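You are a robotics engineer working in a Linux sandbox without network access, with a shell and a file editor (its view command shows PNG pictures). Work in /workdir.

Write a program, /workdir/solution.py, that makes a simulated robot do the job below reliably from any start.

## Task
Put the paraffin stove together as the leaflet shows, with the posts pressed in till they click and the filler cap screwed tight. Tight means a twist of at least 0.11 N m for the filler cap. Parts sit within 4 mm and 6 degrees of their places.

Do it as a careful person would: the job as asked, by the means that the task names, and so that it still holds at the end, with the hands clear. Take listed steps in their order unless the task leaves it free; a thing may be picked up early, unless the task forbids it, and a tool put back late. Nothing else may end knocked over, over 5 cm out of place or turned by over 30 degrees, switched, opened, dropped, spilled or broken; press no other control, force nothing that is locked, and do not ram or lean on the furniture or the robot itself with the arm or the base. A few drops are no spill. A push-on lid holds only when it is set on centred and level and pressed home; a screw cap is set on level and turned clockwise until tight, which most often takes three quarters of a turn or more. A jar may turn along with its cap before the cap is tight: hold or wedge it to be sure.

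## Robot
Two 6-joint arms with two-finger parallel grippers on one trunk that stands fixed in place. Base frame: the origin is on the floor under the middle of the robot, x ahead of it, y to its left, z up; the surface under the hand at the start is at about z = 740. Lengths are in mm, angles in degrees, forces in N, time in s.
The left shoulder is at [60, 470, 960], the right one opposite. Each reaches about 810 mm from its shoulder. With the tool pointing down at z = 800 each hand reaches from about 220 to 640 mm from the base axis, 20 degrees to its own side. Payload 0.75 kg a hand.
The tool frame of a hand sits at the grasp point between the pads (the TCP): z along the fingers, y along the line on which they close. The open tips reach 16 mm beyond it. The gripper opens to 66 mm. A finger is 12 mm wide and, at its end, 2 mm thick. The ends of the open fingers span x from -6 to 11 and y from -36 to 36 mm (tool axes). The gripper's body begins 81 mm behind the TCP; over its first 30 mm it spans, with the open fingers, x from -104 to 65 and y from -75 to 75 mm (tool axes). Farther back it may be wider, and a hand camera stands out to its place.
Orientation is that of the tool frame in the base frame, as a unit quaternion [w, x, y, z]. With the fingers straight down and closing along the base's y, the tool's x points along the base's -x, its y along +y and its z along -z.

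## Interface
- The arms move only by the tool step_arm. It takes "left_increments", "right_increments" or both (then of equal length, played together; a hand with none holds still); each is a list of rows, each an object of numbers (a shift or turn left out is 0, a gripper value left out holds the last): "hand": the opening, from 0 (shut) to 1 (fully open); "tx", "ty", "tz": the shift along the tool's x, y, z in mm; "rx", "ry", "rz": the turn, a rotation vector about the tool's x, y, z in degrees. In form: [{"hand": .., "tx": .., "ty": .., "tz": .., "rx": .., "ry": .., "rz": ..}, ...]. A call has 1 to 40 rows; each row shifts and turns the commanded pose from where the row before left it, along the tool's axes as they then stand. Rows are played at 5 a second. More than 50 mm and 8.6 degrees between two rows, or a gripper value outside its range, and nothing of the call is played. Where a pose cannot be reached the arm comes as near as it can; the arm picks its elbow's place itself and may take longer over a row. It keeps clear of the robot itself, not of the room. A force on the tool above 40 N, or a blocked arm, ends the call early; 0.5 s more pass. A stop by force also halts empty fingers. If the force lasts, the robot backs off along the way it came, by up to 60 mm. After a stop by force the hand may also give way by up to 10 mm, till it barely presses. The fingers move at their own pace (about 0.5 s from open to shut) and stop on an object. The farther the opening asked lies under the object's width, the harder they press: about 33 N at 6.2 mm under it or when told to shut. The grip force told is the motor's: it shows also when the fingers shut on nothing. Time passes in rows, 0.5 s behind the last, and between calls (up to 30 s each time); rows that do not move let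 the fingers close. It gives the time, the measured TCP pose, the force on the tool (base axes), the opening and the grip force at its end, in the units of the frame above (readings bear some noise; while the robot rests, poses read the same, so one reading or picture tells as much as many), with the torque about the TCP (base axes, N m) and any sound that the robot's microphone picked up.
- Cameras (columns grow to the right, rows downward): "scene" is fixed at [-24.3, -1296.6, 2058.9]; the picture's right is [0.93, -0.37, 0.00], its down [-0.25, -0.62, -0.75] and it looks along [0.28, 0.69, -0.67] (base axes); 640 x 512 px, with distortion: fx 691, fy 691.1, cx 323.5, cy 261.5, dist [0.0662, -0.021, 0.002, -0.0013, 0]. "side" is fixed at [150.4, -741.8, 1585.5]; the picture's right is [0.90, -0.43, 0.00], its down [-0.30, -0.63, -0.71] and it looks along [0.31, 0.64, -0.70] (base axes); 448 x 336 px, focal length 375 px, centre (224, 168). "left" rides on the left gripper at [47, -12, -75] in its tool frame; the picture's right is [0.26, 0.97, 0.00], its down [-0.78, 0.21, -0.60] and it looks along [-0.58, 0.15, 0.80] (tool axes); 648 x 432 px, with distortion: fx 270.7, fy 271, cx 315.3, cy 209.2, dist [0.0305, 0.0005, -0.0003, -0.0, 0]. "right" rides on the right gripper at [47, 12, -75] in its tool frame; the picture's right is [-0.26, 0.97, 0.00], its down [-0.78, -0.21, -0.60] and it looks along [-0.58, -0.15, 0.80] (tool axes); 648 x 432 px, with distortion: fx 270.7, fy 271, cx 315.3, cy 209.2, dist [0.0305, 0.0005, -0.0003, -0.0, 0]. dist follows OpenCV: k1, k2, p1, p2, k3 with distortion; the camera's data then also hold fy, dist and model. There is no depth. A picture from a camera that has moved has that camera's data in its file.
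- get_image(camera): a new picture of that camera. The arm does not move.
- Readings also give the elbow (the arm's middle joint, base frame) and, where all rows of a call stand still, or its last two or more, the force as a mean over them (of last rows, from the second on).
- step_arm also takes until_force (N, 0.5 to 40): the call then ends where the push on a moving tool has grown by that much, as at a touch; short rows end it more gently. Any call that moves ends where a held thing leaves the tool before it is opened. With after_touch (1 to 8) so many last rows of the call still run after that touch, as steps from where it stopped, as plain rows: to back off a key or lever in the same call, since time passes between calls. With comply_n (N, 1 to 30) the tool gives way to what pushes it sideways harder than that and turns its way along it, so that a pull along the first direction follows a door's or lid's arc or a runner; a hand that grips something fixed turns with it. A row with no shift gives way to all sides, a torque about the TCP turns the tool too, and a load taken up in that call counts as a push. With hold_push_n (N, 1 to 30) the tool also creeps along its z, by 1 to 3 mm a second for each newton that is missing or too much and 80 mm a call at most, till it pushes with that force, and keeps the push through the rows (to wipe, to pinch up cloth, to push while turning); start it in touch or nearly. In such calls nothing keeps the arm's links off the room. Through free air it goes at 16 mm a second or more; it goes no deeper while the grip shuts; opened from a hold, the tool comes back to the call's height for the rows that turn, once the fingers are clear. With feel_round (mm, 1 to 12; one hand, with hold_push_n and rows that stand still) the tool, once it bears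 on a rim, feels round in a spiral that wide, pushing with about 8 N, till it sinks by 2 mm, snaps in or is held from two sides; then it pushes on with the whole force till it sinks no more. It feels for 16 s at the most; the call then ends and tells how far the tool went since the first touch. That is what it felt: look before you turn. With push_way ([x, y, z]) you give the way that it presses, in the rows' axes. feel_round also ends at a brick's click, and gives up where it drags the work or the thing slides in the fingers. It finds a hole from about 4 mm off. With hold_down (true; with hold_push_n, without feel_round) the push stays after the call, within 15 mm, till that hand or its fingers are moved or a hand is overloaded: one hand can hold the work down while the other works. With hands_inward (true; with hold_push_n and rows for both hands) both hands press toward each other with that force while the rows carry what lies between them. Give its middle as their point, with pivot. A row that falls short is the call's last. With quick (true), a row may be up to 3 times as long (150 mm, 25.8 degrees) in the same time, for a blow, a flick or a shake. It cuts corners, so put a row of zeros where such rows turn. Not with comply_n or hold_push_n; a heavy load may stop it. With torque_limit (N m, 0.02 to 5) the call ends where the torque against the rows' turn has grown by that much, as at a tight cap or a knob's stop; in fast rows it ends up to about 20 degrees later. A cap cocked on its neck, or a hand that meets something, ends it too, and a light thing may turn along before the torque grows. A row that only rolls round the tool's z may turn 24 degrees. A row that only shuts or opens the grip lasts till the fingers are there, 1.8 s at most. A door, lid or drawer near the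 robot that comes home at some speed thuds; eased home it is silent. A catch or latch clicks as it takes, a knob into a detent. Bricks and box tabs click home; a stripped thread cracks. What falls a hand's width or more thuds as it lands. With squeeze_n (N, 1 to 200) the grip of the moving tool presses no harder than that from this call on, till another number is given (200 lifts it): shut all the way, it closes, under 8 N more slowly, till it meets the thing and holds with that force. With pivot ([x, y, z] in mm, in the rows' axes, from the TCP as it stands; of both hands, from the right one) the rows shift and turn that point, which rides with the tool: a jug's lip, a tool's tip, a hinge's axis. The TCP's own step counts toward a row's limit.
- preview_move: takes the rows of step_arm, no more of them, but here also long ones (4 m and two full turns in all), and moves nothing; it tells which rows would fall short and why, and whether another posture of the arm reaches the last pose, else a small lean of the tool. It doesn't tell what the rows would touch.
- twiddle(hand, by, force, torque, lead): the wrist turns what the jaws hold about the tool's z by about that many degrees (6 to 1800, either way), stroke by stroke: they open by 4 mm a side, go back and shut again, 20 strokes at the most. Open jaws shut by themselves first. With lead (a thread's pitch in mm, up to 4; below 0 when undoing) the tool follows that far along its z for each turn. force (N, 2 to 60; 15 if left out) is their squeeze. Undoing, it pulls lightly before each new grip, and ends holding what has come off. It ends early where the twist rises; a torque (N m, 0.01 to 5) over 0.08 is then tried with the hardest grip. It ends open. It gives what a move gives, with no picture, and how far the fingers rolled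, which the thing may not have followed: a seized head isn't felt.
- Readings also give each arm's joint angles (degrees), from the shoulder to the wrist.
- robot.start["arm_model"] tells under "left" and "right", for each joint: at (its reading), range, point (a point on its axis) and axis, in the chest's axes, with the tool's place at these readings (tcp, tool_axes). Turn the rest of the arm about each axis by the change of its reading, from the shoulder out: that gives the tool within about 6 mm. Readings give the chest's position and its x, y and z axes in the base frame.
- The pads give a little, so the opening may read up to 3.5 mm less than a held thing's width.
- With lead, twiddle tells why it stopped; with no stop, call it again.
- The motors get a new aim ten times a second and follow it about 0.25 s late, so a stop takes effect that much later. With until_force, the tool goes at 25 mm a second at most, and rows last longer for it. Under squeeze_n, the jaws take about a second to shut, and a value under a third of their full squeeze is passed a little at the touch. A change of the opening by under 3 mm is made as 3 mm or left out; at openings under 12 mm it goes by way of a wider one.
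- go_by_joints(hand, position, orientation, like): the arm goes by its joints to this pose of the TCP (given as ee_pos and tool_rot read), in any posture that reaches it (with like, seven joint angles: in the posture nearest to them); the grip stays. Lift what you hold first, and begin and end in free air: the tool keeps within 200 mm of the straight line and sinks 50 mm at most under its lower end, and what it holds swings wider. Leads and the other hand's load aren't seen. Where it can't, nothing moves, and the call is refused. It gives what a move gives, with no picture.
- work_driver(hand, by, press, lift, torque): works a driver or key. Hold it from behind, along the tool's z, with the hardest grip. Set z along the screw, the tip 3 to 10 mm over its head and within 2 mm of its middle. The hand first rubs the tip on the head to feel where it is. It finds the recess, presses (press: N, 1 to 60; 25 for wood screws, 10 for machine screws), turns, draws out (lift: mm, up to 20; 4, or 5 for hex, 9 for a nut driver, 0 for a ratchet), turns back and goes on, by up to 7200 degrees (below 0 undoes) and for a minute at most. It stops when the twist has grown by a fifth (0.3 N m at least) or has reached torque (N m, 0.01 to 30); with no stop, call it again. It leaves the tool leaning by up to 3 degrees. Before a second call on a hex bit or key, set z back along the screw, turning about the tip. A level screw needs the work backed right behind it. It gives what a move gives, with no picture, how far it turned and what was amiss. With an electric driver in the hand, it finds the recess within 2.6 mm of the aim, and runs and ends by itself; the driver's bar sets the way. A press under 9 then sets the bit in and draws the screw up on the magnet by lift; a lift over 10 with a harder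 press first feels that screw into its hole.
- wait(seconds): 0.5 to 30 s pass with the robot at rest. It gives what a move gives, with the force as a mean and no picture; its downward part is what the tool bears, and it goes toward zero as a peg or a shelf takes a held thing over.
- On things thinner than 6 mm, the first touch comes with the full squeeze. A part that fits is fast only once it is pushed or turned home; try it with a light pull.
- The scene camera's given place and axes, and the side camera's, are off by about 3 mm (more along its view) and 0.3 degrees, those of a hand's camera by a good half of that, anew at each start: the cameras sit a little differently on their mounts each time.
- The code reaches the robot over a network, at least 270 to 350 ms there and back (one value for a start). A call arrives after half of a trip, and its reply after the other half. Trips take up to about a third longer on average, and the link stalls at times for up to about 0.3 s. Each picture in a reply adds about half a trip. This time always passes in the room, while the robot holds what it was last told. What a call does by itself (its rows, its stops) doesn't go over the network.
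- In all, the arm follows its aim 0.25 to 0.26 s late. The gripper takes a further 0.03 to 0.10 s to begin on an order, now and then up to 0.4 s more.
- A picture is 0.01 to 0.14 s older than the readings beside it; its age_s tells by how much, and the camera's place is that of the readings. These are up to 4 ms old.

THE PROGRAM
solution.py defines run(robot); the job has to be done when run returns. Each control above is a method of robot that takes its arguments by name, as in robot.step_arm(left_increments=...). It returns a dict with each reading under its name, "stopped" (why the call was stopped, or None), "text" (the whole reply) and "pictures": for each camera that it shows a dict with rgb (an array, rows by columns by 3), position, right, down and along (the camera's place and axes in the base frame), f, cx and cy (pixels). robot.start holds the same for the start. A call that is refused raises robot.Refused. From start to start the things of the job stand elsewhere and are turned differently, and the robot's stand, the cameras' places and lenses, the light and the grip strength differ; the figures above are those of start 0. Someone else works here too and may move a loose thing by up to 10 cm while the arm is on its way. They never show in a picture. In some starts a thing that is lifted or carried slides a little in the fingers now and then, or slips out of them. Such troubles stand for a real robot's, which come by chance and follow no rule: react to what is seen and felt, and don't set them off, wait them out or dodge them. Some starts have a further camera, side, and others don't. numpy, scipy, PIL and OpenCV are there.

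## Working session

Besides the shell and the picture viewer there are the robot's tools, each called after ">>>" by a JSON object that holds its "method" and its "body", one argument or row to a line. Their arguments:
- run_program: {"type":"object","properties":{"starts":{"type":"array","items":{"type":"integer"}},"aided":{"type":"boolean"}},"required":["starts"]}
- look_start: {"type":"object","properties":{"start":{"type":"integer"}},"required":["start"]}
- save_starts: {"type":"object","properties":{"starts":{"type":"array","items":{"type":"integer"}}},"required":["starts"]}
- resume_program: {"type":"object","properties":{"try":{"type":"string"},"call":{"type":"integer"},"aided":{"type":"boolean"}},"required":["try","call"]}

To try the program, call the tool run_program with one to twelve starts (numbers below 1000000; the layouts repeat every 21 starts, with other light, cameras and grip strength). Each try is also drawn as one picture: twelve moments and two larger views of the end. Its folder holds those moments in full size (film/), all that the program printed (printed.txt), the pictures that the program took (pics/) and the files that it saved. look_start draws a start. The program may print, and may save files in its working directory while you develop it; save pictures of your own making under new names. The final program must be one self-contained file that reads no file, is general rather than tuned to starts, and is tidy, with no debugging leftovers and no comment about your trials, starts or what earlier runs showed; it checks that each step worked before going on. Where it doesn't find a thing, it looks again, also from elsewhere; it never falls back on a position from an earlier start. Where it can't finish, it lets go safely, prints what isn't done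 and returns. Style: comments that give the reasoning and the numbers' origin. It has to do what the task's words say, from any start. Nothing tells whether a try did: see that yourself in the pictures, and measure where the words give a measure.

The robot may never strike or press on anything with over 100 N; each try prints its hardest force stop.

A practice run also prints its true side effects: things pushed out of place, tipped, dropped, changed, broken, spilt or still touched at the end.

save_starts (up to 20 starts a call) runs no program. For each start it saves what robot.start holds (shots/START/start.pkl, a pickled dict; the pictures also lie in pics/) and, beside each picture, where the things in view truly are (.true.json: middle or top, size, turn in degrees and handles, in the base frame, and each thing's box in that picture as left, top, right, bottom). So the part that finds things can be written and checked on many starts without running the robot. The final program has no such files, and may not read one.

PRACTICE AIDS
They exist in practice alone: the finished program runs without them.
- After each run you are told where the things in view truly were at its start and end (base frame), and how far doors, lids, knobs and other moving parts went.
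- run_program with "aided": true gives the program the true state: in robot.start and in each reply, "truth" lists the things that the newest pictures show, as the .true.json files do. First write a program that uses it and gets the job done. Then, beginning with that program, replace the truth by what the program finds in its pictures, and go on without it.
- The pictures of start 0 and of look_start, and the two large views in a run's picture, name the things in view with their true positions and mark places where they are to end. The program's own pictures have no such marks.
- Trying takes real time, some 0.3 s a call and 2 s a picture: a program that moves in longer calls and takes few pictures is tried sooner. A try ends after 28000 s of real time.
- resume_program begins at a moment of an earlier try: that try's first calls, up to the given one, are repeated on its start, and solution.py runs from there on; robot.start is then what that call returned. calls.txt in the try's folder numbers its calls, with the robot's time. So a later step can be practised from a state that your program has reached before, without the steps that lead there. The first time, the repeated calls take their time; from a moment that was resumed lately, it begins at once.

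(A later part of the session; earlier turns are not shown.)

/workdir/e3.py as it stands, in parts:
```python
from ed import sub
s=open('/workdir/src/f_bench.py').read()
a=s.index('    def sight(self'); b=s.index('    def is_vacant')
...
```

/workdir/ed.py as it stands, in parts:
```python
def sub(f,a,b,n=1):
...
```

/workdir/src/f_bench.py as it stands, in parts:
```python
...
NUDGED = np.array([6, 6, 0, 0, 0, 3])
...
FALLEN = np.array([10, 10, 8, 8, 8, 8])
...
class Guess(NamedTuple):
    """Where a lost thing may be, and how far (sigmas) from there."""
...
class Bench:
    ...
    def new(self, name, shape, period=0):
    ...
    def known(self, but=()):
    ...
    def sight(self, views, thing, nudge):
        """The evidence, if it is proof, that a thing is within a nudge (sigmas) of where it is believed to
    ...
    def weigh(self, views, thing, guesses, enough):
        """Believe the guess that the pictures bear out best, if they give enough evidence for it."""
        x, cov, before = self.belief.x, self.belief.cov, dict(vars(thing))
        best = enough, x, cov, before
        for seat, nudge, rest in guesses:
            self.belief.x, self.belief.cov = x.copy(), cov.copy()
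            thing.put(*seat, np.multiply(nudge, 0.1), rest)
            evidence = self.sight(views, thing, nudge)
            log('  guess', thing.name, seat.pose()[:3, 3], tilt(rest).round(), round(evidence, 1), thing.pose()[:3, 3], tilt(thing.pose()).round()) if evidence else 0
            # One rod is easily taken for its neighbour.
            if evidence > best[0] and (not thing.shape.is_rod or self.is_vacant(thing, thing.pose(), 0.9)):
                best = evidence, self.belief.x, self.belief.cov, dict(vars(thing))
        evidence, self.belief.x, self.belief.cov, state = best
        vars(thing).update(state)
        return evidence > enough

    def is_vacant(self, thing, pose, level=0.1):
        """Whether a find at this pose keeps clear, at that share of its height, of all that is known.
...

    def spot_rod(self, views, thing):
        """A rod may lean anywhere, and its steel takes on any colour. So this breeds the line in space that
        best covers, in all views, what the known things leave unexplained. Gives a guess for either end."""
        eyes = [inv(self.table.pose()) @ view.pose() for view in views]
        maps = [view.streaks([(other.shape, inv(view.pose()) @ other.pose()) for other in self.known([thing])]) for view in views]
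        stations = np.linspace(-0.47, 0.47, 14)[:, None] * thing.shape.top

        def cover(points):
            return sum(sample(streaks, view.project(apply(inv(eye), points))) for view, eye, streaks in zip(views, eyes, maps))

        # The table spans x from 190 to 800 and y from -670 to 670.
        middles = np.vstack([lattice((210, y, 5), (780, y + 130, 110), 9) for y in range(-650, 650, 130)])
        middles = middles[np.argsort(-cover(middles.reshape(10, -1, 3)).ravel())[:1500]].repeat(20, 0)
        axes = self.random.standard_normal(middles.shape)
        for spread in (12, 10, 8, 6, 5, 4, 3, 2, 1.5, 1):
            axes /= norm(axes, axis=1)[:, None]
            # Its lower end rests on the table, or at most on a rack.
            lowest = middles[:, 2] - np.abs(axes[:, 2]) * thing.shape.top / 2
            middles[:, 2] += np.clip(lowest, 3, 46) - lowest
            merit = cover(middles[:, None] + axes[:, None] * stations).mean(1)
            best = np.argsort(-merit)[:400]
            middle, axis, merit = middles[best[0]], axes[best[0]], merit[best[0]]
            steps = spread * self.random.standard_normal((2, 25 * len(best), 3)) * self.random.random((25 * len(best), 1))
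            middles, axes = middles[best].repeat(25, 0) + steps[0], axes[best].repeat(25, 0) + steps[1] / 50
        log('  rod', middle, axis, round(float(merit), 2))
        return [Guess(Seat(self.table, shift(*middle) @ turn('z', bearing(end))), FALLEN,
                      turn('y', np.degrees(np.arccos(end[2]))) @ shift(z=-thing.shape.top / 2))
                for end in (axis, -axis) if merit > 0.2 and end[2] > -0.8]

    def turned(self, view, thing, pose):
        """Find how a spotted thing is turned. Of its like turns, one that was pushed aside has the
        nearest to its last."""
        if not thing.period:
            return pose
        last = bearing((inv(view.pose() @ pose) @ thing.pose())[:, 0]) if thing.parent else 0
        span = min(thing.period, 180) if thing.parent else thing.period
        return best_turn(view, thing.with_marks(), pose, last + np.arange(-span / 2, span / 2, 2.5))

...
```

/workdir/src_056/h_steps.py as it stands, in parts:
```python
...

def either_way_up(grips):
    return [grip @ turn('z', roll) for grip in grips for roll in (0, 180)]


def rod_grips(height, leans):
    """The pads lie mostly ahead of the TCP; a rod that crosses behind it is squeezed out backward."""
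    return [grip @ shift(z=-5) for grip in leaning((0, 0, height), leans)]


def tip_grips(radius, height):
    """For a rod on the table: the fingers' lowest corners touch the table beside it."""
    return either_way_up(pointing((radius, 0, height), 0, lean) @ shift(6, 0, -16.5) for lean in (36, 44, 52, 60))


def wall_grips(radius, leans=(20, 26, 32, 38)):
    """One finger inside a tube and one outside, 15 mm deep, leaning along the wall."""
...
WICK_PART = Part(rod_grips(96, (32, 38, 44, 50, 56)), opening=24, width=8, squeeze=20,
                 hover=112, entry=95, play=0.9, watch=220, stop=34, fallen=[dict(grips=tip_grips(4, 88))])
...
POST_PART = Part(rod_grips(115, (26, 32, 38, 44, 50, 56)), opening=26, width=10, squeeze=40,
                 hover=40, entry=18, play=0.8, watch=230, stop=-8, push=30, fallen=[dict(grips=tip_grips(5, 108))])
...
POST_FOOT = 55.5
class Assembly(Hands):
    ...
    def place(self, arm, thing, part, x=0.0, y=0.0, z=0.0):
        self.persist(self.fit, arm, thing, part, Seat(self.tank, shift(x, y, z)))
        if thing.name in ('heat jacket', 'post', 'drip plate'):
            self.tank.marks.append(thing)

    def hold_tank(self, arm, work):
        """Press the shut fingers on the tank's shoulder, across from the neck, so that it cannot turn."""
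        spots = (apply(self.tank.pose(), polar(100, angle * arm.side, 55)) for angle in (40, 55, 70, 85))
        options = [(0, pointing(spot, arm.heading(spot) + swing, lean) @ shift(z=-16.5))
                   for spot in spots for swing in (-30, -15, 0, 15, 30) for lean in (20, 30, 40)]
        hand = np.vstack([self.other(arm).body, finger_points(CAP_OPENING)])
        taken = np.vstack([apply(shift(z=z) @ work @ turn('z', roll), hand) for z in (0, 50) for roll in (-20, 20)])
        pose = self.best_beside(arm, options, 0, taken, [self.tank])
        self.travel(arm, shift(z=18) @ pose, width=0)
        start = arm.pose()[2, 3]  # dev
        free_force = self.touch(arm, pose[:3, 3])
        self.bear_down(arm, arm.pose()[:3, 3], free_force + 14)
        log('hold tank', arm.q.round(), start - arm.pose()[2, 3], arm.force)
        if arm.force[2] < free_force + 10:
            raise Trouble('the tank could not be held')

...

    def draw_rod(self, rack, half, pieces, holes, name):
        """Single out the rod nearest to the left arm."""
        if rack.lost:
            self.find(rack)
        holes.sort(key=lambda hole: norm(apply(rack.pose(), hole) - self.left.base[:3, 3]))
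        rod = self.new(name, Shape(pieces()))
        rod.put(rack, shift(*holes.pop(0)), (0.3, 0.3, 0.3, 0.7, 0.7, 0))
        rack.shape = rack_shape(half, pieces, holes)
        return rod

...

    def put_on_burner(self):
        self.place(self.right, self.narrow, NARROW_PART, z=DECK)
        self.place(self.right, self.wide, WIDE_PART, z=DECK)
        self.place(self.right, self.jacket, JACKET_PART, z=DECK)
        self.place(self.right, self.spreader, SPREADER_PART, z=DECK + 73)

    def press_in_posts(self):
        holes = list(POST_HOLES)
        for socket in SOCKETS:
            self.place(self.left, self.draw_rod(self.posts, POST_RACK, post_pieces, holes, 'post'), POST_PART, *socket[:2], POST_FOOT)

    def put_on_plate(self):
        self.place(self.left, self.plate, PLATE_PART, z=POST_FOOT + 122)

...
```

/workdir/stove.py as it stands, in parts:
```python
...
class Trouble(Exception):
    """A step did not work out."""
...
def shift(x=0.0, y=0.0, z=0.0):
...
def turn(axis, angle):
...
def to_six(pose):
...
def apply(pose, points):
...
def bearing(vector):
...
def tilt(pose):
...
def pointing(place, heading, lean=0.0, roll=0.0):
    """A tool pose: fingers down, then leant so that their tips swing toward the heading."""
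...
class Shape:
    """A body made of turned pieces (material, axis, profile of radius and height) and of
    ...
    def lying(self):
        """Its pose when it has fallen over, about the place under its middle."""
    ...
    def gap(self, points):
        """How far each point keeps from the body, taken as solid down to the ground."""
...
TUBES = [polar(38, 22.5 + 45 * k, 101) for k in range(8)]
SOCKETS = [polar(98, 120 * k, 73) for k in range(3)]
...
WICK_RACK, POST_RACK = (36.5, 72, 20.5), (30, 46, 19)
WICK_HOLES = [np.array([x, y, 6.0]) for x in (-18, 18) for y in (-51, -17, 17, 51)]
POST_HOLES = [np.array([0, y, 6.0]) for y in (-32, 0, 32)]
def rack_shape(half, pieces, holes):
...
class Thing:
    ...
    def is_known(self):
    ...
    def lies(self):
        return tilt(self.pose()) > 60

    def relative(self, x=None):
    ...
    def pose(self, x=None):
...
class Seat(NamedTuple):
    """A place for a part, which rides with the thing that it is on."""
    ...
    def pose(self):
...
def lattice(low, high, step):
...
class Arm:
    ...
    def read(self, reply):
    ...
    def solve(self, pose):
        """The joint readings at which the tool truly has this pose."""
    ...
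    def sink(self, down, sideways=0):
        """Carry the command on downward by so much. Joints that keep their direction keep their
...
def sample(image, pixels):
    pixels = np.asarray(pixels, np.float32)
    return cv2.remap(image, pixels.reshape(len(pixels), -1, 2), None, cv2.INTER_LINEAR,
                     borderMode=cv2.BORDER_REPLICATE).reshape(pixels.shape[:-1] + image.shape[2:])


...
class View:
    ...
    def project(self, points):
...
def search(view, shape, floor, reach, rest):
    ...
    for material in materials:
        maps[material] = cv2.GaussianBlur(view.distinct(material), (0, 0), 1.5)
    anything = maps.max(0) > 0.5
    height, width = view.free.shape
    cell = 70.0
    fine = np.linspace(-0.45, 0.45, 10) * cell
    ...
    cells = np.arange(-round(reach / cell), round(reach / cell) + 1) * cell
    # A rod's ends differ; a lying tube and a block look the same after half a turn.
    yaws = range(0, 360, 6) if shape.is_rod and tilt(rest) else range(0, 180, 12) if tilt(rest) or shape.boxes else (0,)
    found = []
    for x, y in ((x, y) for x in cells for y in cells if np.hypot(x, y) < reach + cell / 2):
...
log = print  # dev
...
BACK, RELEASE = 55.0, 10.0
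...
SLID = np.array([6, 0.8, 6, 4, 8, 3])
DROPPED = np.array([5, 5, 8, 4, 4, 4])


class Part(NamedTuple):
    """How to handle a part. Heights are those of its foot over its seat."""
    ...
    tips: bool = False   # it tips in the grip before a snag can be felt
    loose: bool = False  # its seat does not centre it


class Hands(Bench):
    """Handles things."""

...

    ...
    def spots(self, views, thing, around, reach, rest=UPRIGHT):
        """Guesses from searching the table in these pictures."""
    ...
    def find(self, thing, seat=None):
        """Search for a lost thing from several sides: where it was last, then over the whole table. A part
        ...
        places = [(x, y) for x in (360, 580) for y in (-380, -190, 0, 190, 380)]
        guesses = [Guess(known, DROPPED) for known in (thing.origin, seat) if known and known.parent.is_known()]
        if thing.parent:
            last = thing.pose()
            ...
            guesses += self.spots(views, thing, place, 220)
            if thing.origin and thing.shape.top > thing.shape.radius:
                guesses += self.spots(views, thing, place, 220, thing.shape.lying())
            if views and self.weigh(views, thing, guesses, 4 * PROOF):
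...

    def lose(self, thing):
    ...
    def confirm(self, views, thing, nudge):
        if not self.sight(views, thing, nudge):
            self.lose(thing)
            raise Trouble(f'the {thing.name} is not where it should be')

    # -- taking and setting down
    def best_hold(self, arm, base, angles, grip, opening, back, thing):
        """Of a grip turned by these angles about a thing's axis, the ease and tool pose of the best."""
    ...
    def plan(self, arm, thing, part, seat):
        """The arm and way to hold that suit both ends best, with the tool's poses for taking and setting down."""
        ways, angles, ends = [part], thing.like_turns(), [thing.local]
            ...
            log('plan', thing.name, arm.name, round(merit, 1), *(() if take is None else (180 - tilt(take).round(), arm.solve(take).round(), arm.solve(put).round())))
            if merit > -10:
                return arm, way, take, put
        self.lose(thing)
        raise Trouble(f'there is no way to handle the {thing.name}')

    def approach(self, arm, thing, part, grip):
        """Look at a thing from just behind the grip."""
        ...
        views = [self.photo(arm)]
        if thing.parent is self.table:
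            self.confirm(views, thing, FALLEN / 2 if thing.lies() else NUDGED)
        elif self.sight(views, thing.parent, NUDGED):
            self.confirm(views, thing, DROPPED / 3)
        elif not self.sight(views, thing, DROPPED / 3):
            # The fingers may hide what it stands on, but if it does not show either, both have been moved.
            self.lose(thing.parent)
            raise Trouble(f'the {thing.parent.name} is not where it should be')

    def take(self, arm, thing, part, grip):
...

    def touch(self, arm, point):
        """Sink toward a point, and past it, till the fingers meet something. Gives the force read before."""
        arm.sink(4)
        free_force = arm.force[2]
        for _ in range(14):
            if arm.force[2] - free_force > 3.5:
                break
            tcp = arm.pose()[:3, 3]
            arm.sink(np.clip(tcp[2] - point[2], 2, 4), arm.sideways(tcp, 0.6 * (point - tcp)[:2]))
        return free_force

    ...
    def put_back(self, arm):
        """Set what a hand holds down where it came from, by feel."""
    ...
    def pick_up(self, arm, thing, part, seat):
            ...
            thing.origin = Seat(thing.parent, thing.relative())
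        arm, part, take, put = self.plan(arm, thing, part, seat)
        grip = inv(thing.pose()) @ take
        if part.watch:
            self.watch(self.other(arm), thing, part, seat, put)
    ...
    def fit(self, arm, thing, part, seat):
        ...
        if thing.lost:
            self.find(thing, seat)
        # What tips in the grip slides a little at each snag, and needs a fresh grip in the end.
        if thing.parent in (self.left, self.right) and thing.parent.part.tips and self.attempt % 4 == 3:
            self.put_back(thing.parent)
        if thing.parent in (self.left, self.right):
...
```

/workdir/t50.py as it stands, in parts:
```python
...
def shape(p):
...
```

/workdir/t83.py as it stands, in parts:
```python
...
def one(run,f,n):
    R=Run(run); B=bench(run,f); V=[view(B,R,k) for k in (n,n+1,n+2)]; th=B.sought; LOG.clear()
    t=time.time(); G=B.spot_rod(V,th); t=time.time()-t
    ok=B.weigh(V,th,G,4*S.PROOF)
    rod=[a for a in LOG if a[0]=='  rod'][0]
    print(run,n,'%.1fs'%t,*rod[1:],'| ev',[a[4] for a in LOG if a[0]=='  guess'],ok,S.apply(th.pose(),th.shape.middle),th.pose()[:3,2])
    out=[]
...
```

View /workdir/v/a.png

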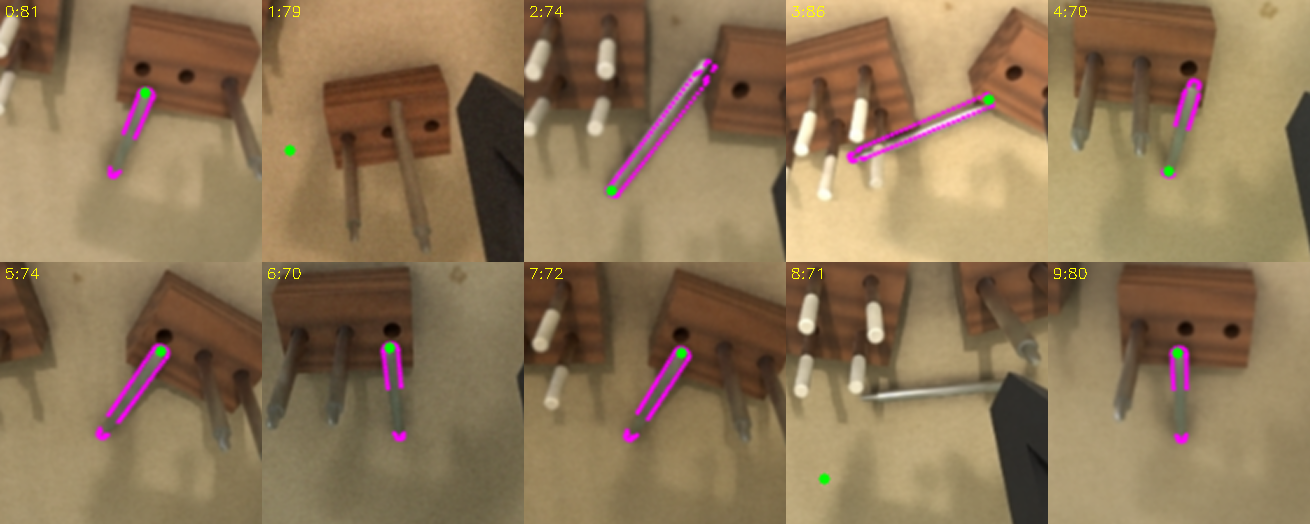

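```bash
cd /workdir; python3 - <<'E'
from ed import sub
s=open('src/f_bench.py').read()
a=s.index('    def spot_rod(');b=s.index('    def turned(')
s=s[:a]+'''    def spot_rod(self, views, thing):
        """A fallen rod may lean anywhere, and its steel takes on any colour. So this breeds the line in space
        that best covers, in all views, what the known things leave unexplained."""
        eyes = [inv(view.pose()) @ self.table.pose() for view in views]
        maps = [view.streaks([(other.shape, inv(view.pose()) @ other.pose()) for other in self.known([thing])]) for view in views]
        half, merit = thing.shape.top / 2, 0

        def cover(middles, axes):
            points = middles[:, None] + axes[:, None] * np.linspace(-0.94, 0.94, 14)[:, None] * half
            lines = [view.project(apply(eye, points)) for view, eye in zip(views, eyes)]
            return sum(sample(streaks, line).mean(1) * norm(line[:, 0] - line[:, -1], axis=1) for streaks, line in zip(maps, lines))

        # The table spans x from 190 to 800 and y from -670 to 670.
        middles = lattice((210, -650, 5), (780, 650, 70), 9)
        shown = sum(sample(streaks, view.project(apply(eye, middles.reshape(len(np.unique(middles[:, 0])), -1, 3)))).ravel()
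                    for view, eye, streaks in zip(views, eyes, maps))
        middles = middles[np.argsort(-shown)[:1500]].repeat(20, 0)
        axes = self.random.standard_normal(middles.shape) * (1, 1, 0.4)
        for spread in (12, 10, 8, 6, 5, 4, 3, 2, 1.5, 1):
            axes /= norm(axes, axis=1)[:, None]
            # Its lower end rests on the table, or at most on a rack.
            lowest = middles[:, 2] - np.abs(axes[:, 2]) * half
            middles[:, 2] += np.clip(lowest, 3, 46) - lowest
            merits = cover(middles, axes)
            best = np.argsort(-merits)[:400].repeat(25)
            middle, axis, merit = middles[best[0]], axes[best[0]], merits[best[0]]
            steps = spread * self.random.standard_normal((2, len(best), 3)) * self.random.random((len(best), 1))
            middles, axes = middles[best] + steps[0], axes[best] + steps[1] / 50
        log('  rod', middle, axis, round(float(merit), 2))
        # From afar its ends look alike. Most often it has toppled away from where it came from.
        axis *= np.sign(axis[:2] @ (middle - thing.origin.pose()[:3, 3])[:2])
        rest = turn('y', np.degrees(np.arccos(axis[2]))) @ shift(z=-half)
        return [Guess(Seat(self.table, shift(*middle) @ turn('z', bearing(axis))), FALLEN, rest)] if merit > 15 else []

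'''+s[b:]
open('src/f_bench.py','w').write(s)
sub('f','half, merit = thing.shape.top / 2, 0','half = thing.shape.top / 2')
sub('f','''        shown = sum(sample(streaks, view.project(apply(eye, middles.reshape(len(np.unique(middles[:, 0])), -1, 3)))).ravel()
                    for view, eye, streaks in zip(views, eyes, maps))
''','''        shown = sum(sample(streaks, view.project(apply(eye, middles))) for view, eye, streaks in zip(views, eyes, maps))
''')
sub('e','''    pixels = np.asarray(pixels, np.float32)
    return cv2.remap(image, pixels.reshape(len(pixels), -1, 2), None, cv2.INTER_LINEAR,
                     borderMode=cv2.BORDER_REPLICATE).reshape(pixels.shape[:-1] + image.shape[2:])
''','''    """Interpolate an image. OpenCV takes no more than 32766 rows of places, so they are put in rows of 64."""
    count = pixels.size // 2
    rows = np.resize(np.float32(pixels), (count // 64 + 1, 64, 2))
    values = cv2.remap(image, rows, None, cv2.INTER_LINEAR, borderMode=cv2.BORDER_REPLICATE)
    return values.reshape(-1, *image.shape[2:])[:count].reshape(pixels.shape[:-1] + image.shape[2:])
''')
sub('f','''            # One rod is easily taken for its neighbour.
            if evidence > best[0] and (not thing.shape.is_rod or self.is_vacant(thing, thing.pose(), 0.9)):
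''','''            # One rod is easily taken for its neighbour, and one on a rack for one behind it.
            levels = (0.1, 0.9) if seat.parent is self.table and not thing.lies() else (0.9,)
            if evidence > best[0] and (not thing.shape.is_rod or all(self.is_vacant(thing, thing.pose(), level) for level in levels)):
''')
sub('c','return tilt(self.pose()) > 60','return tilt(self.pose()) > 40')
sub('g','''        guesses = [Guess(known, DROPPED) for known in (thing.origin, seat) if known and known.parent.is_known()]
''','''        nudge = DROPPED / 3 if thing.shape.is_rod else DROPPED
        guesses = [Guess(known, nudge) for known in (thing.origin, seat) if known and known.parent.is_known()]
''')
sub('g','''            if thing.origin and thing.shape.top > thing.shape.radius:
''','''            if thing.shape.is_rod and views:
                guesses += self.spots(views, thing, place, 220, shift(z=2 * POST_RACK[2])) + self.spot_rod(views, thing)
            elif thing.origin and thing.shape.top > thing.shape.radius:
''')
sub('e','''    # A rod's ends differ; a lying tube and a block look the same after half a turn.
    yaws = range(0, 360, 6) if shape.is_rod and tilt(rest) else range(0, 180, 12) if tilt(rest) or shape.boxes else (0,)
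''','''    # A lying tube and a block look the same after half a turn.
    yaws = range(0, 180, 12) if tilt(rest) or shape.boxes else (0,)
''')
# planning
sub('g','''        """The arm and way to hold that suit both ends best, with the tool's poses for taking and setting down."""''',
'''        """The way to hold that suits both ends best: its merit, the arm, the way, and the tool's poses for
        taking and setting down."""''')
sub('g','''            if merit > -10:
                return arm, way, take, put
        self.lose(thing)
        raise Trouble(f'there is no way to handle the {thing.name}')
''','''            if merit > FEASIBLE:
                break
        return merit, arm, way, take, put

    def turn_round(self, arm, thing, part):
        """A fallen rod can only be stood up by a hand that comes from its tip. So take it crosswise, where
        and however the hand gets at it, and lay it on a free spot, turned to suit."""
        def ease(base, grips):
            return max(self.best_hold(arm, base, [0], grip, part.opening, BACK, thing)[0] for grip in grips)

        # The hold is best at its middle, and with both fingers equally low.
        takes = [(ease(thing.pose(), [turn('z', angle) @ grip]) - 0.3 * abs(angle) - 0.05 * abs(height - thing.shape.top / 2),
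                  turn('z', angle) @ grip) for height in range(14, int(thing.shape.top) - 15, 18) for angle in (0, -12, 12, -24, 24)
                 for grip in tip_grips(thing.shape.radius, height, range(60, 140, 15))]
        takes = sorted(takes, key=lambda take: -take[0] - self.attempt * self.random.random())[:12]
        beds = [Seat(self.table, shift(x, y * arm.side) @ turn('z', yaw) @ thing.shape.lying())
                for x in range(260, 620, 50) for y in range(160, 600, 50) for yaw in range(0, 360, 30)]
        # It may roll a little when it is let go.
        beds = [bed for bed in beds if all(other.shape.gap(apply(inv(other.pose()) @ bed.pose(), lattice((0, 0, 0), (0, 0, thing.shape.top), 30))).min() > 25
                                           for other in self.known([thing]))]
        beds = [(ease(bed.pose(), part.fallen[0]['grips']), bed) for bed in beds]
        options = [(min(first, second, ease(bed.pose(), [grip])) + 0.2 * first, grip, bed) for second, bed in beds if second > 2 for first, grip in takes]
        merit, grip, bed = max(options, default=(-np.inf, None, None), key=lambda option: option[0])
        log('turn round', round(merit, 1), len(options), *(() if grip is None else (to_six(grip), arm.solve(thing.pose() @ grip).round(), bed.pose()[:3, 3], bed.pose()[:3, 2], arm.solve(bed.pose() @ grip).round())))
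        if merit > FEASIBLE:
            self.approach(arm, thing, part, grip)
            self.take(arm, thing, part, grip)
            thing.origin = bed
            self.put_back(arm)
''')
sub('g','''DROPPED = np.array([5, 5, 8, 4, 4, 4])
''','''DROPPED = np.array([5, 5, 8, 4, 4, 4])
# The least merit of a plan, which is about the room (mm) that it leaves; the hand's shape is drawn generously.
FEASIBLE = -10.0
''')
sub('g','''        arm, part, take, put = self.plan(arm, thing, part, seat)
        grip = inv(thing.pose()) @ take
''','''        if thing.shape.is_rod and thing.lies() and self.plan(arm, thing, part, seat)[0] < 0:
            self.turn_round(arm, thing, part)
        merit, arm, part, take, put = self.plan(arm, thing, part, seat)
        if not merit > FEASIBLE:
            self.lose(thing)
            raise Trouble(f'there is no way to handle the {thing.name}')
        grip = inv(thing.pose()) @ take
''')
sub('g','''        if thing.parent is self.table:
            self.confirm(views, thing, FALLEN / 2 if thing.lies() else NUDGED)
''','''        if thing.parent is self.table:
            evidence = self.confirm(views, thing, FALLEN / 2 if thing.lies() else NUDGED)
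            if thing.shape.is_rod and thing.lies():
                # From here its ends can be told apart.
                middle = Seat(self.table, thing.relative() @ shift(*thing.shape.middle))
                log('  close look', round(evidence, 1), middle.pose()[:3, 3], middle.pose()[:3, 2])
                if self.weigh(views, thing, [Guess(middle, FALLEN / 4, turn('x', 180) @ shift(*-thing.shape.middle))], evidence + 1):
                    raise Trouble(f'the {thing.name} lies the other way round')
''')
sub('g','''        if not self.sight(views, thing, nudge):
            self.lose(thing)
            raise Trouble(f'the {thing.name} is not where it should be')
''','''        evidence = self.sight(views, thing, nudge)
        if not evidence:
            self.lose(thing)
            raise Trouble(f'the {thing.name} is not where it should be')
        return evidence
''')
sub('g','''            self.touch(arm, pose[:3, 3])
            # Fingers that shut''','''            # There may be nothing under a rod that leans on something.
            self.touch(arm, pose[:3, 3], beyond=30 if part.deep else 5)
            # Fingers that shut''')
sub('g','''    def touch(self, arm, point):
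        """Sink toward a point, and past it, till the fingers meet something. Gives the force read before."""
        arm.sink(4)
        free_force = arm.force[2]
        for _ in range(14):
            if arm.force[2] - free_force > 3.5:
                break
            tcp = arm.pose()[:3, 3]
''','''    def touch(self, arm, point, beyond=30):
        """Sink toward a point, and so far past it, till the fingers meet something. Gives the force read before."""
        arm.sink(4)
        free_force = arm.force[2]
        for _ in range(22):
            tcp = arm.pose()[:3, 3]
            if arm.force[2] - free_force > 3.5 or tcp[2] < point[2] - beyond:
                break
''')
sub('g','''    loose: bool = False  # its seat does not centre it
''','''    loose: bool = False  # its seat does not centre it
    waits: bool = False  # if it has fallen over, it is left for later
''')
sub('g','''            self.find(thing, seat)
        # What tips''','''            self.find(thing, seat)
        if part.waits and thing.parent is self.table and thing.lies():
            return
        # What tips''')
sub('h','''def tip_grips(radius, height):
    """For a rod on the table: the fingers' lowest corners touch the table beside it."""
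    return either_way_up(pointing((radius, 0, height), 0, lean) @ shift(6, 0, -16.5) for lean in (36, 44, 52, 60))


''','')
sub('h','''def either_way_up(grips):
    return [grip @ turn('z', roll) for grip in grips for roll in (0, 180)]


''','')
sub('g','''class Hands(Bench):''','''def either_way_up(grips):
    return [grip @ turn('z', roll) for grip in grips for roll in (0, 180)]


def tip_grips(radius, height, leans=(36, 44, 52, 60)):
    """For a rod on the table: the fingers' lowest corners touch the table beside it."""
    return either_way_up(pointing((radius, 0, height), 0, lean) @ shift(6 * np.sign(90 - lean), 0, -16.5) for lean in leans)


class Hands(Bench):''')
sub('h',"""        if thing.name in ('heat jacket', 'post', 'drip plate'):
""","""        if thing.name in ('heat jacket', 'post', 'drip plate') and thing.parent is self.tank:
""")
s=open('src/h_steps.py').read()
a=s.index('    def draw_rod(');b=s.index('    def put_on_burner(')
s=s[:a]+'''    def put_in_rods(self, name, part, rack, pieces, holes, seats):
        """Empty a rack, from the rod nearest to the left arm on. One that has fallen over is taken up last,
        as the others would be in the hand's way."""
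        holes, fallen = list(holes), []
        for seat in seats:
            if rack.lost:
                self.find(rack)
            holes.sort(key=lambda hole: norm(apply(rack.pose(), hole) - self.left.base[:3, 3]))
            rod = self.new(name, Shape(pieces()))
            rod.put(rack, shift(*holes.pop(0)), (0.3, 0.3, 0.3, 0.7, 0.7, 0))
            rack.shape = rack_shape(rack.shape.boxes[0][2], pieces, holes)
            self.place(self.left, rod, part._replace(waits=True), *seat)
            if rod.parent is not self.tank:
                fallen.append((rod, seat))
        for rod, seat in fallen:
            self.place(self.left, rod, part, *seat)

    def put_in_wicks(self):
        self.put_in_rods('wick', WICK_PART, self.wicks, wick_pieces, WICK_HOLES, [(x, y, 6) for x, y, _ in TUBES])

'''+s[b:]
a=s.index('    def press_in_posts(');b=s.index('    def put_on_plate(')
s=s[:a]+'''    def press_in_posts(self):
        self.put_in_rods('post', POST_PART, self.posts, post_pieces, POST_HOLES, [(x, y, POST_FOOT) for x, y, _ in SOCKETS])

'''+s[b:]
open('src/h_steps.py','w').write(s)
E
python3 build.py; sed -i 's/G=B.spot_rod(V,th); t=/G=B.spot_rod(V,th)+B.spots(V,th,th.pose()[:2,3],220,S.shift(z=38))+B.spots(V,th,th.pose()[:2,3],220); t=/' t83.py; sed -i "s/\[a\[4\] for a in LOG/[float(a[4]) for a in LOG/" t83.py
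cat >> t83.py <<'E'
    one('051_start25','end',108) if 0 else 0
E
python3 t83.py
```

```text
056_start0 81 2.1s [687.64 397.93  29.  ] [ 0.91 -0.12 -0.39] 66.9 | ev [44.6, 11.9, 10.0, 3.9, 6.0, 6.2] True [695.89 396.54 764.04] [ 0.91 -0.12 -0.39]
056_start1 79 2.0s [672.98 396.91  92.76] [-0.17 -0.04  0.98] 41.15 | ev [32.1, 4.1, 73.4, 7.0] True [679.79 397.5  847.97] [-0.02 -0.01  1.  ]
056_start2 74 2.0s [179.28  81.45  30.64] [-0.84  0.38  0.4 ] 4454.55 | ev [5.3, 5.1, 4.9, 7.0] False [620.35 300.3  891.33] [ 0.   -0.02  1.  ]
056_start3 86 2.1s [673.54 317.69   5.12] [ 0.41 -0.91 -0.03] 99.68 | ev [17.1, 12.0, 15.0, 3.9, 3.4] True [673.11 310.09 744.85] [ 0.38 -0.93  0.03]
056_start4 70 1.9s [220.42 157.69  53.95] [-0.87 -0.18  0.46] 5027.94 | ev [3.9, 5.9, 6.0, 4.2] False [592.7  392.56 952.67] [0.03 0.   1.  ]
056_start5 74 2.1s [225.27 155.49  46.45] [-0.93 -0.35 -0.08] 109.81 | ev [17.8, 18.7, 6.2] True [579.92 442.84 836.91] [ 0.03 -0.    1.  ]
056_start6 70 2.0s [630.92 456.75  36.74] [ 0.92  0.24 -0.32] 86.01 | ev [42.2, 15.7, 3.6, 13.7, 9.3, 3.0] True [635.27 458.42 780.39] [ 0.91  0.24 -0.35]
056_start7 72 2.1s [665.37 376.52  36.1 ] [ 0.89 -0.25 -0.38] 88.62 | ev [52.5, 10.6, 16.6, 7.3, 4.6, 4.7] True [679.06 372.28 768.57] [ 0.87 -0.25 -0.43]
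056_start8 71 1.7s [667.84 378.29  15.98] [ 0.16 -0.97 -0.2 ] 101.28 | ev [29.7, 9.2, 6.4] True [665.28 379.3  754.26] [ 0.17 -0.97 -0.2 ]
056_start9 80 1.9s [207.34 122.91  18.94] [-0.96 -0.14  0.24] 6378.31 | ev [5.1, 3.1, 6.8] False [612.21 418.99 980.72] [0.02 0.   1.  ]
```

```bash
cd /workdir && ls && wc -l src/*.py && cat t83.py && cat harness.py
```

```text
__pycache__
build.py
dev.py
dry.py
e1.py
e2.py
e3.py
ed.py
fake.py
final.py
harness.py
kin.py
ld.py
lg.py
lib_true.py
mont.py
off.py
ov.py
pics
plot.py
rep.sh
runs
shots
solution.py
src
src_037
src_043
src_044
src_045
src_046
src_051
src_053
src_056
start0
stove.py
stove_old.py
t1.py
t10.py
t11.py
t12.py
t13.py
t14.py
t15.py
t16.py
t17.py
t18.py
t19.py
t2.py
t20.py
t21.py
t22.py
t23.py
t24.py
t25.py
t26.py
t27.py
t28.py
t29.py
t3.py
t30.py
t31.py
t32.py
t33.py
t34.py
t35.py
t36.py
t37.py
t38.py
t39.py
t4.py
t40.py
t41.py
t42.py
t43.py
t44.py
t45.py
t5.py
t50.py
t51.py
t52.py
t53.py
t6.py
t60.py
t61.py
t62.py
t63.py
t64.py
t65.py
t66.py
t67.py
t68.py
t69.py
t7.py
t70.py
t71.py
t72.py
t73.py
t74.py
t75.py
t76.py
t77.py
t78.py
t79.py
t8.py
t80.py
t81.py
t82.py
t83.py
t9.py
tr.py
v
vis0.py
whole_wrapper.py
   181 src/a_geo.py
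    56 src/b_parts.py
    90 src/c_belief.py
   282 src/d_arm.py
   305 src/e_vision.py
   264 src/f_bench.py
   625 src/g_hands.py
   192 src/h_steps.py
  1995 total
from t82 import *
LOG=[]; S.log=lambda *a:LOG.append(a)
def one(run,f,n):
    R=Run(run); B=bench(run,f); V=[view(B,R,k) for k in (n,n+1,n+2)]; th=B.sought; LOG.clear()
    t=time.time(); G=B.spot_rod(V,th)+B.spots(V,th,th.pose()[:2,3],220,S.shift(z=38))+B.spots(V,th,th.pose()[:2,3],220); t=time.time()-t
    ok=B.weigh(V,th,G,4*S.PROOF)
    rod=[a for a in LOG if a[0]=='  rod'][0]
    print(run,n,'%.1fs'%t,*rod[1:],'| ev',[float(a[4]) for a in LOG if a[0]=='  guess'],ok,S.apply(th.pose(),th.shape.middle),th.pose()[:3,2])
    out=[]
    for v in V[1:2]:
        P=S.inv(v.pose())@th.pose(); im=draw(v,th.shape,P) if ok else v.image[...,::-1].astype(np.uint8).copy()
        cv2.circle(im,tuple(np.int32(v.project(P[:3,3]))),3,(0,255,0),-1)
        c=np.int32(v.project(S.apply(S.inv(v.pose())@B.table.pose(),rod[1])))
        out.append(cv2.resize(cv2.getRectSubPix(im,(150,150),tuple(map(float,c))),None,fx=1.75,fy=1.75,interpolation=cv2.INTER_CUBIC))
    return out
if __name__=='__main__':
    ims=[];lab=[]
    for r,n in ((0,81),(1,79),(2,74),(3,86),(4,70),(5,74),(6,70),(7,72),(8,71),(9,80)):
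        run=f'056_start{r}'; f=[f for f,m in cases(run) if m==n][0]
        ims+=one(run,f,n); lab.append(f'{r}:{n}')
    mont(ims,5,labels=lab)
    one('051_start25','end',108) if 0 else 0
# dev only: logs calls and fits
import pickle,time,os,traceback,numpy as np
import stove as S
np.set_printoptions(precision=2,suppress=True,linewidth=200)
class Proxy:
    def __init__(s,robot):
        s._r=robot; s.start=robot.start; s.Refused=robot.Refused; s.log=[('start',{},s.strip(robot.start))]; s.npic=0; s.fits=[]; s.t=0; s.truth=robot.start.get('truth')
    def strip(s,r):
        r=dict(r)
        if r.get('pictures'): r['pictures']={k:{a:b for a,b in v.items() if a!='rgb'} for k,v in r['pictures'].items()}
        return r
    def __getattr__(s,n):
        f=getattr(s._r,n)
        def call(**kw):
            r=f(**kw); s.log.append((n,kw,s.strip(r))); s.t=r.get('t',s.t)
            if n=='get_image': s.npic+=1; s.truth=r.get('truth',s.truth)
            extra=[l for l in r['text'].split('\n') if l and not any(l.startswith(k) for k in ('t:','left_','right_','chest','left joints','right joints'))] if n!='get_image' else []
            if r.get('stopped') or extra: print(f'  [{len(s.log)-1}] !!',n,r['stopped'],extra)
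            return r
        return call
def hook(px):
    m0=S.match; ph0=S.Bench.photo
    def photo(self,arm):
        LAST[:]=[self]; v=ph0(self,arm); v.n=px.npic; v.call=len(px.log)-1; return v
    S.Bench.photo=photo
    c0=S.Bench.compare
    def compare(self,view,thing,guess=None):
        sc,cnt,l=c0(self,view,thing,guess); C=S.inv(view.pose())
        px.fits.append(dict(n=view.n,call=view.call,arm=view.arm.name,name=thing.name,shape=thing.shape,pose=C@thing.pose(),prior=l[1],change=l[2],info=l[3],score=sc,count=cnt,others=[(o.shape,C@o.pose()) for o in self.known([thing])],free=np.packbits(view.free>0),cam=view.pose(),guess=guess))
        return sc,cnt,l
    S.Bench.compare=compare
LAST=[]
def dump():
    if LAST: save(LAST[-1],'end')
def go(robot,f):
    import sys,io
    px=Proxy(robot); hook(px); t=time.time(); out=sys.stdout; sys.stdout=buf=io.StringIO()
    try: f(px)
    except S.Trouble as e: print('TROUBLE',e); dump()
    except Exception: traceback.print_exc(file=buf); dump()
    finally:
        pickle.dump(dict(log=px.log,fits=px.fits),open('log.pkl','wb')); print('real %.0fs cpu %.0fs calls %d'%(time.time()-t,time.process_time(),len(px.log)))
        sys.stdout=out; open('dev.txt','w').write(buf.getvalue())
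        print('\n'.join([l[:90] for l in buf.getvalue().splitlines() if l.startswith(('TROUBLE','>> FAILED','Traceback'))][-3:]))

class P(pickle.Pickler):
    def persistent_id(s,o): return 'robot' if isinstance(o,Proxy) else None
def save(B,name):
    B.calls=getattr(B,'calls0',0)+len(B.robot.log)-1
    with open(f'state_{name}.pkl','wb') as f: P(f).dump(B)
    print(f'== saved {name} at call {B.calls} t={B.robot.t}')
def load(robot,run,name):
    import glob
    class U(pickle.Unpickler):
        def persistent_load(s,i): return robot
    B=U(open(sorted(glob.glob(f'/workdir/runs/{run}*'))[0]+f'/state_{name}.pkl','rb')).load(); B.calls0=B.calls
    if not hasattr(B,'attempt'): B.attempt=0; B.random=np.random.default_rng(0)
    for t in B.things+[B.table]:
        for k,v in (('marks',[]),('origin',None),('clicked',False)):
            if not hasattr(t,k): setattr(t,k,v)
        if t.shape: t.shape.is_rod=t.shape.top>10*t.shape.radius
    for a in (B.left,B.right):
        if not hasattr(a,'part'): a.part=None
        if not hasattr(a,'hues'): a.hues=[]
    return B
def resume(robot,run,name):
    B=load(robot,run,name); L,R=B.left,B.right
    if not hasattr(B.tank,'lost'):
        for t in B.things+[B.table]: t.lost=t.parent is None and t is not B.table
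        B.wicks.period=B.posts.period=180
        L.pair=R.pair=L,R
        for a in (L,R): a.read(robot.start); a.anchored=False; a.least_opening=0
    return B
def whole(robot,B=None,first=0,last=99):
    B=B or S.Assembly(robot)
    for t in B.things:
        pass
    for k,(name,step) in enumerate(B.steps()):
        if k<first or k>last: continue
        step(); save(B,'s%d'%k)
    B.persist(B.finish)

def inject(B,names,rng,span=(0.1,0.6)):
    """the named parts are let slip once each, somewhere on the first carry"""
    todo=set(names); t0=S.Hands.travel
    def travel(s,arm,goal,width=None,first=True):
        if arm.held and arm.held.name in todo:
            todo.discard(arm.held.name); f0=arm.follow
            def follow(path,width=None):
                del arm.follow
                k=max(2,int(len(path)*rng.uniform(*span))); path=path[:k+3]; o=arm.opening
                cmds=[q-arm.lag(q,0) for q in path]
                print('>> DROP',arm.held.name,'row',k,'at',(arm.pose(q=path[min(k,len(path)-1)])@arm.held.relative())[:3,3])
                arm.send(cmds+[cmds[-1]]*3,[None]*(len(cmds)-3)+[min(o+8,66),None,None,None,0])
                raise S.Trouble('not dropped?')
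            arm.follow=follow
        return t0(s,arm,goal,width,first)
    S.Hands.travel=travel

def inject2(B,names,rng,rows=(3,10)):
    """every thing of these names is let slip once, early on its first carry; the state is saved at each search"""
    done=set(); t0=S.Hands.travel; f0=S.Hands.find; n=[0]
    def travel(s,arm,goal,width=None,first=True):
        if arm.held and arm.held.name in names and id(arm.held) not in done:
            done.add(id(arm.held))
            def follow(path,width=None):
                del arm.follow
                k=int(rng.integers(*rows)); path=path[:k+3]; o=arm.opening
                cmds=[q-arm.lag(q,0) for q in path]
                print('>> DROP',arm.held.name,'row',k,'at',(arm.pose(q=path[min(k,len(path)-1)])@arm.held.relative())[:3,3])
                arm.send(cmds+[cmds[-1]]*3,[None]*(len(cmds)-3)+[min(o+8,66),None,None,None,0])
                raise S.Trouble('not dropped?')
            arm.follow=follow
        return t0(s,arm,goal,width,first)
    def find(s,thing,seat=None):
        n[0]+=1; s.sought=thing; save(s,'f%d'%n[0]); print('   find',thing.name,'pictures from',s.robot.npic+1)
        try: return f0(s,thing,seat)
        finally:
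            T=[t for t in s.robot.truth or [] if t['name']==thing.name]
            print('   found' if not thing.lost else '   NOT FOUND',thing.name,'mid',S.apply(thing.pose(),thing.shape.middle),'axis',thing.pose()[:3,2],'| truth',[t['centre'] for t in T])
    S.Hands.travel=travel; S.Hands.find=find
def droptest(robot,names,steps,attempts=4):
    B=S.Assembly(robot); B.look_round(); save(B,'s0')
    inject2(B,names,np.random.default_rng(int(abs(robot.start['left_ee_pos'][0])*10)))
    def place(arm,thing,part,x=0.,y=0.,z=0.):
        try:
            B.persist(B.fit,arm,thing,part,S.Seat(B.tank,S.shift(x,y,z)),attempts=attempts); print('>> OK',thing.name,B.attempt)
            if thing.name in ('heat jacket','post','drip plate'): B.tank.marks.append(thing)
        except S.Trouble as e:
            print('>> FAILED',thing.name,e); B.persist(B.finish,attempts=3)
    S.Assembly.place=lambda s,*a,**k:place(*a,**k)
    for k in steps: B.steps()[k][1](); save(B,'s%d'%k)
    B.persist(B.finish)
```

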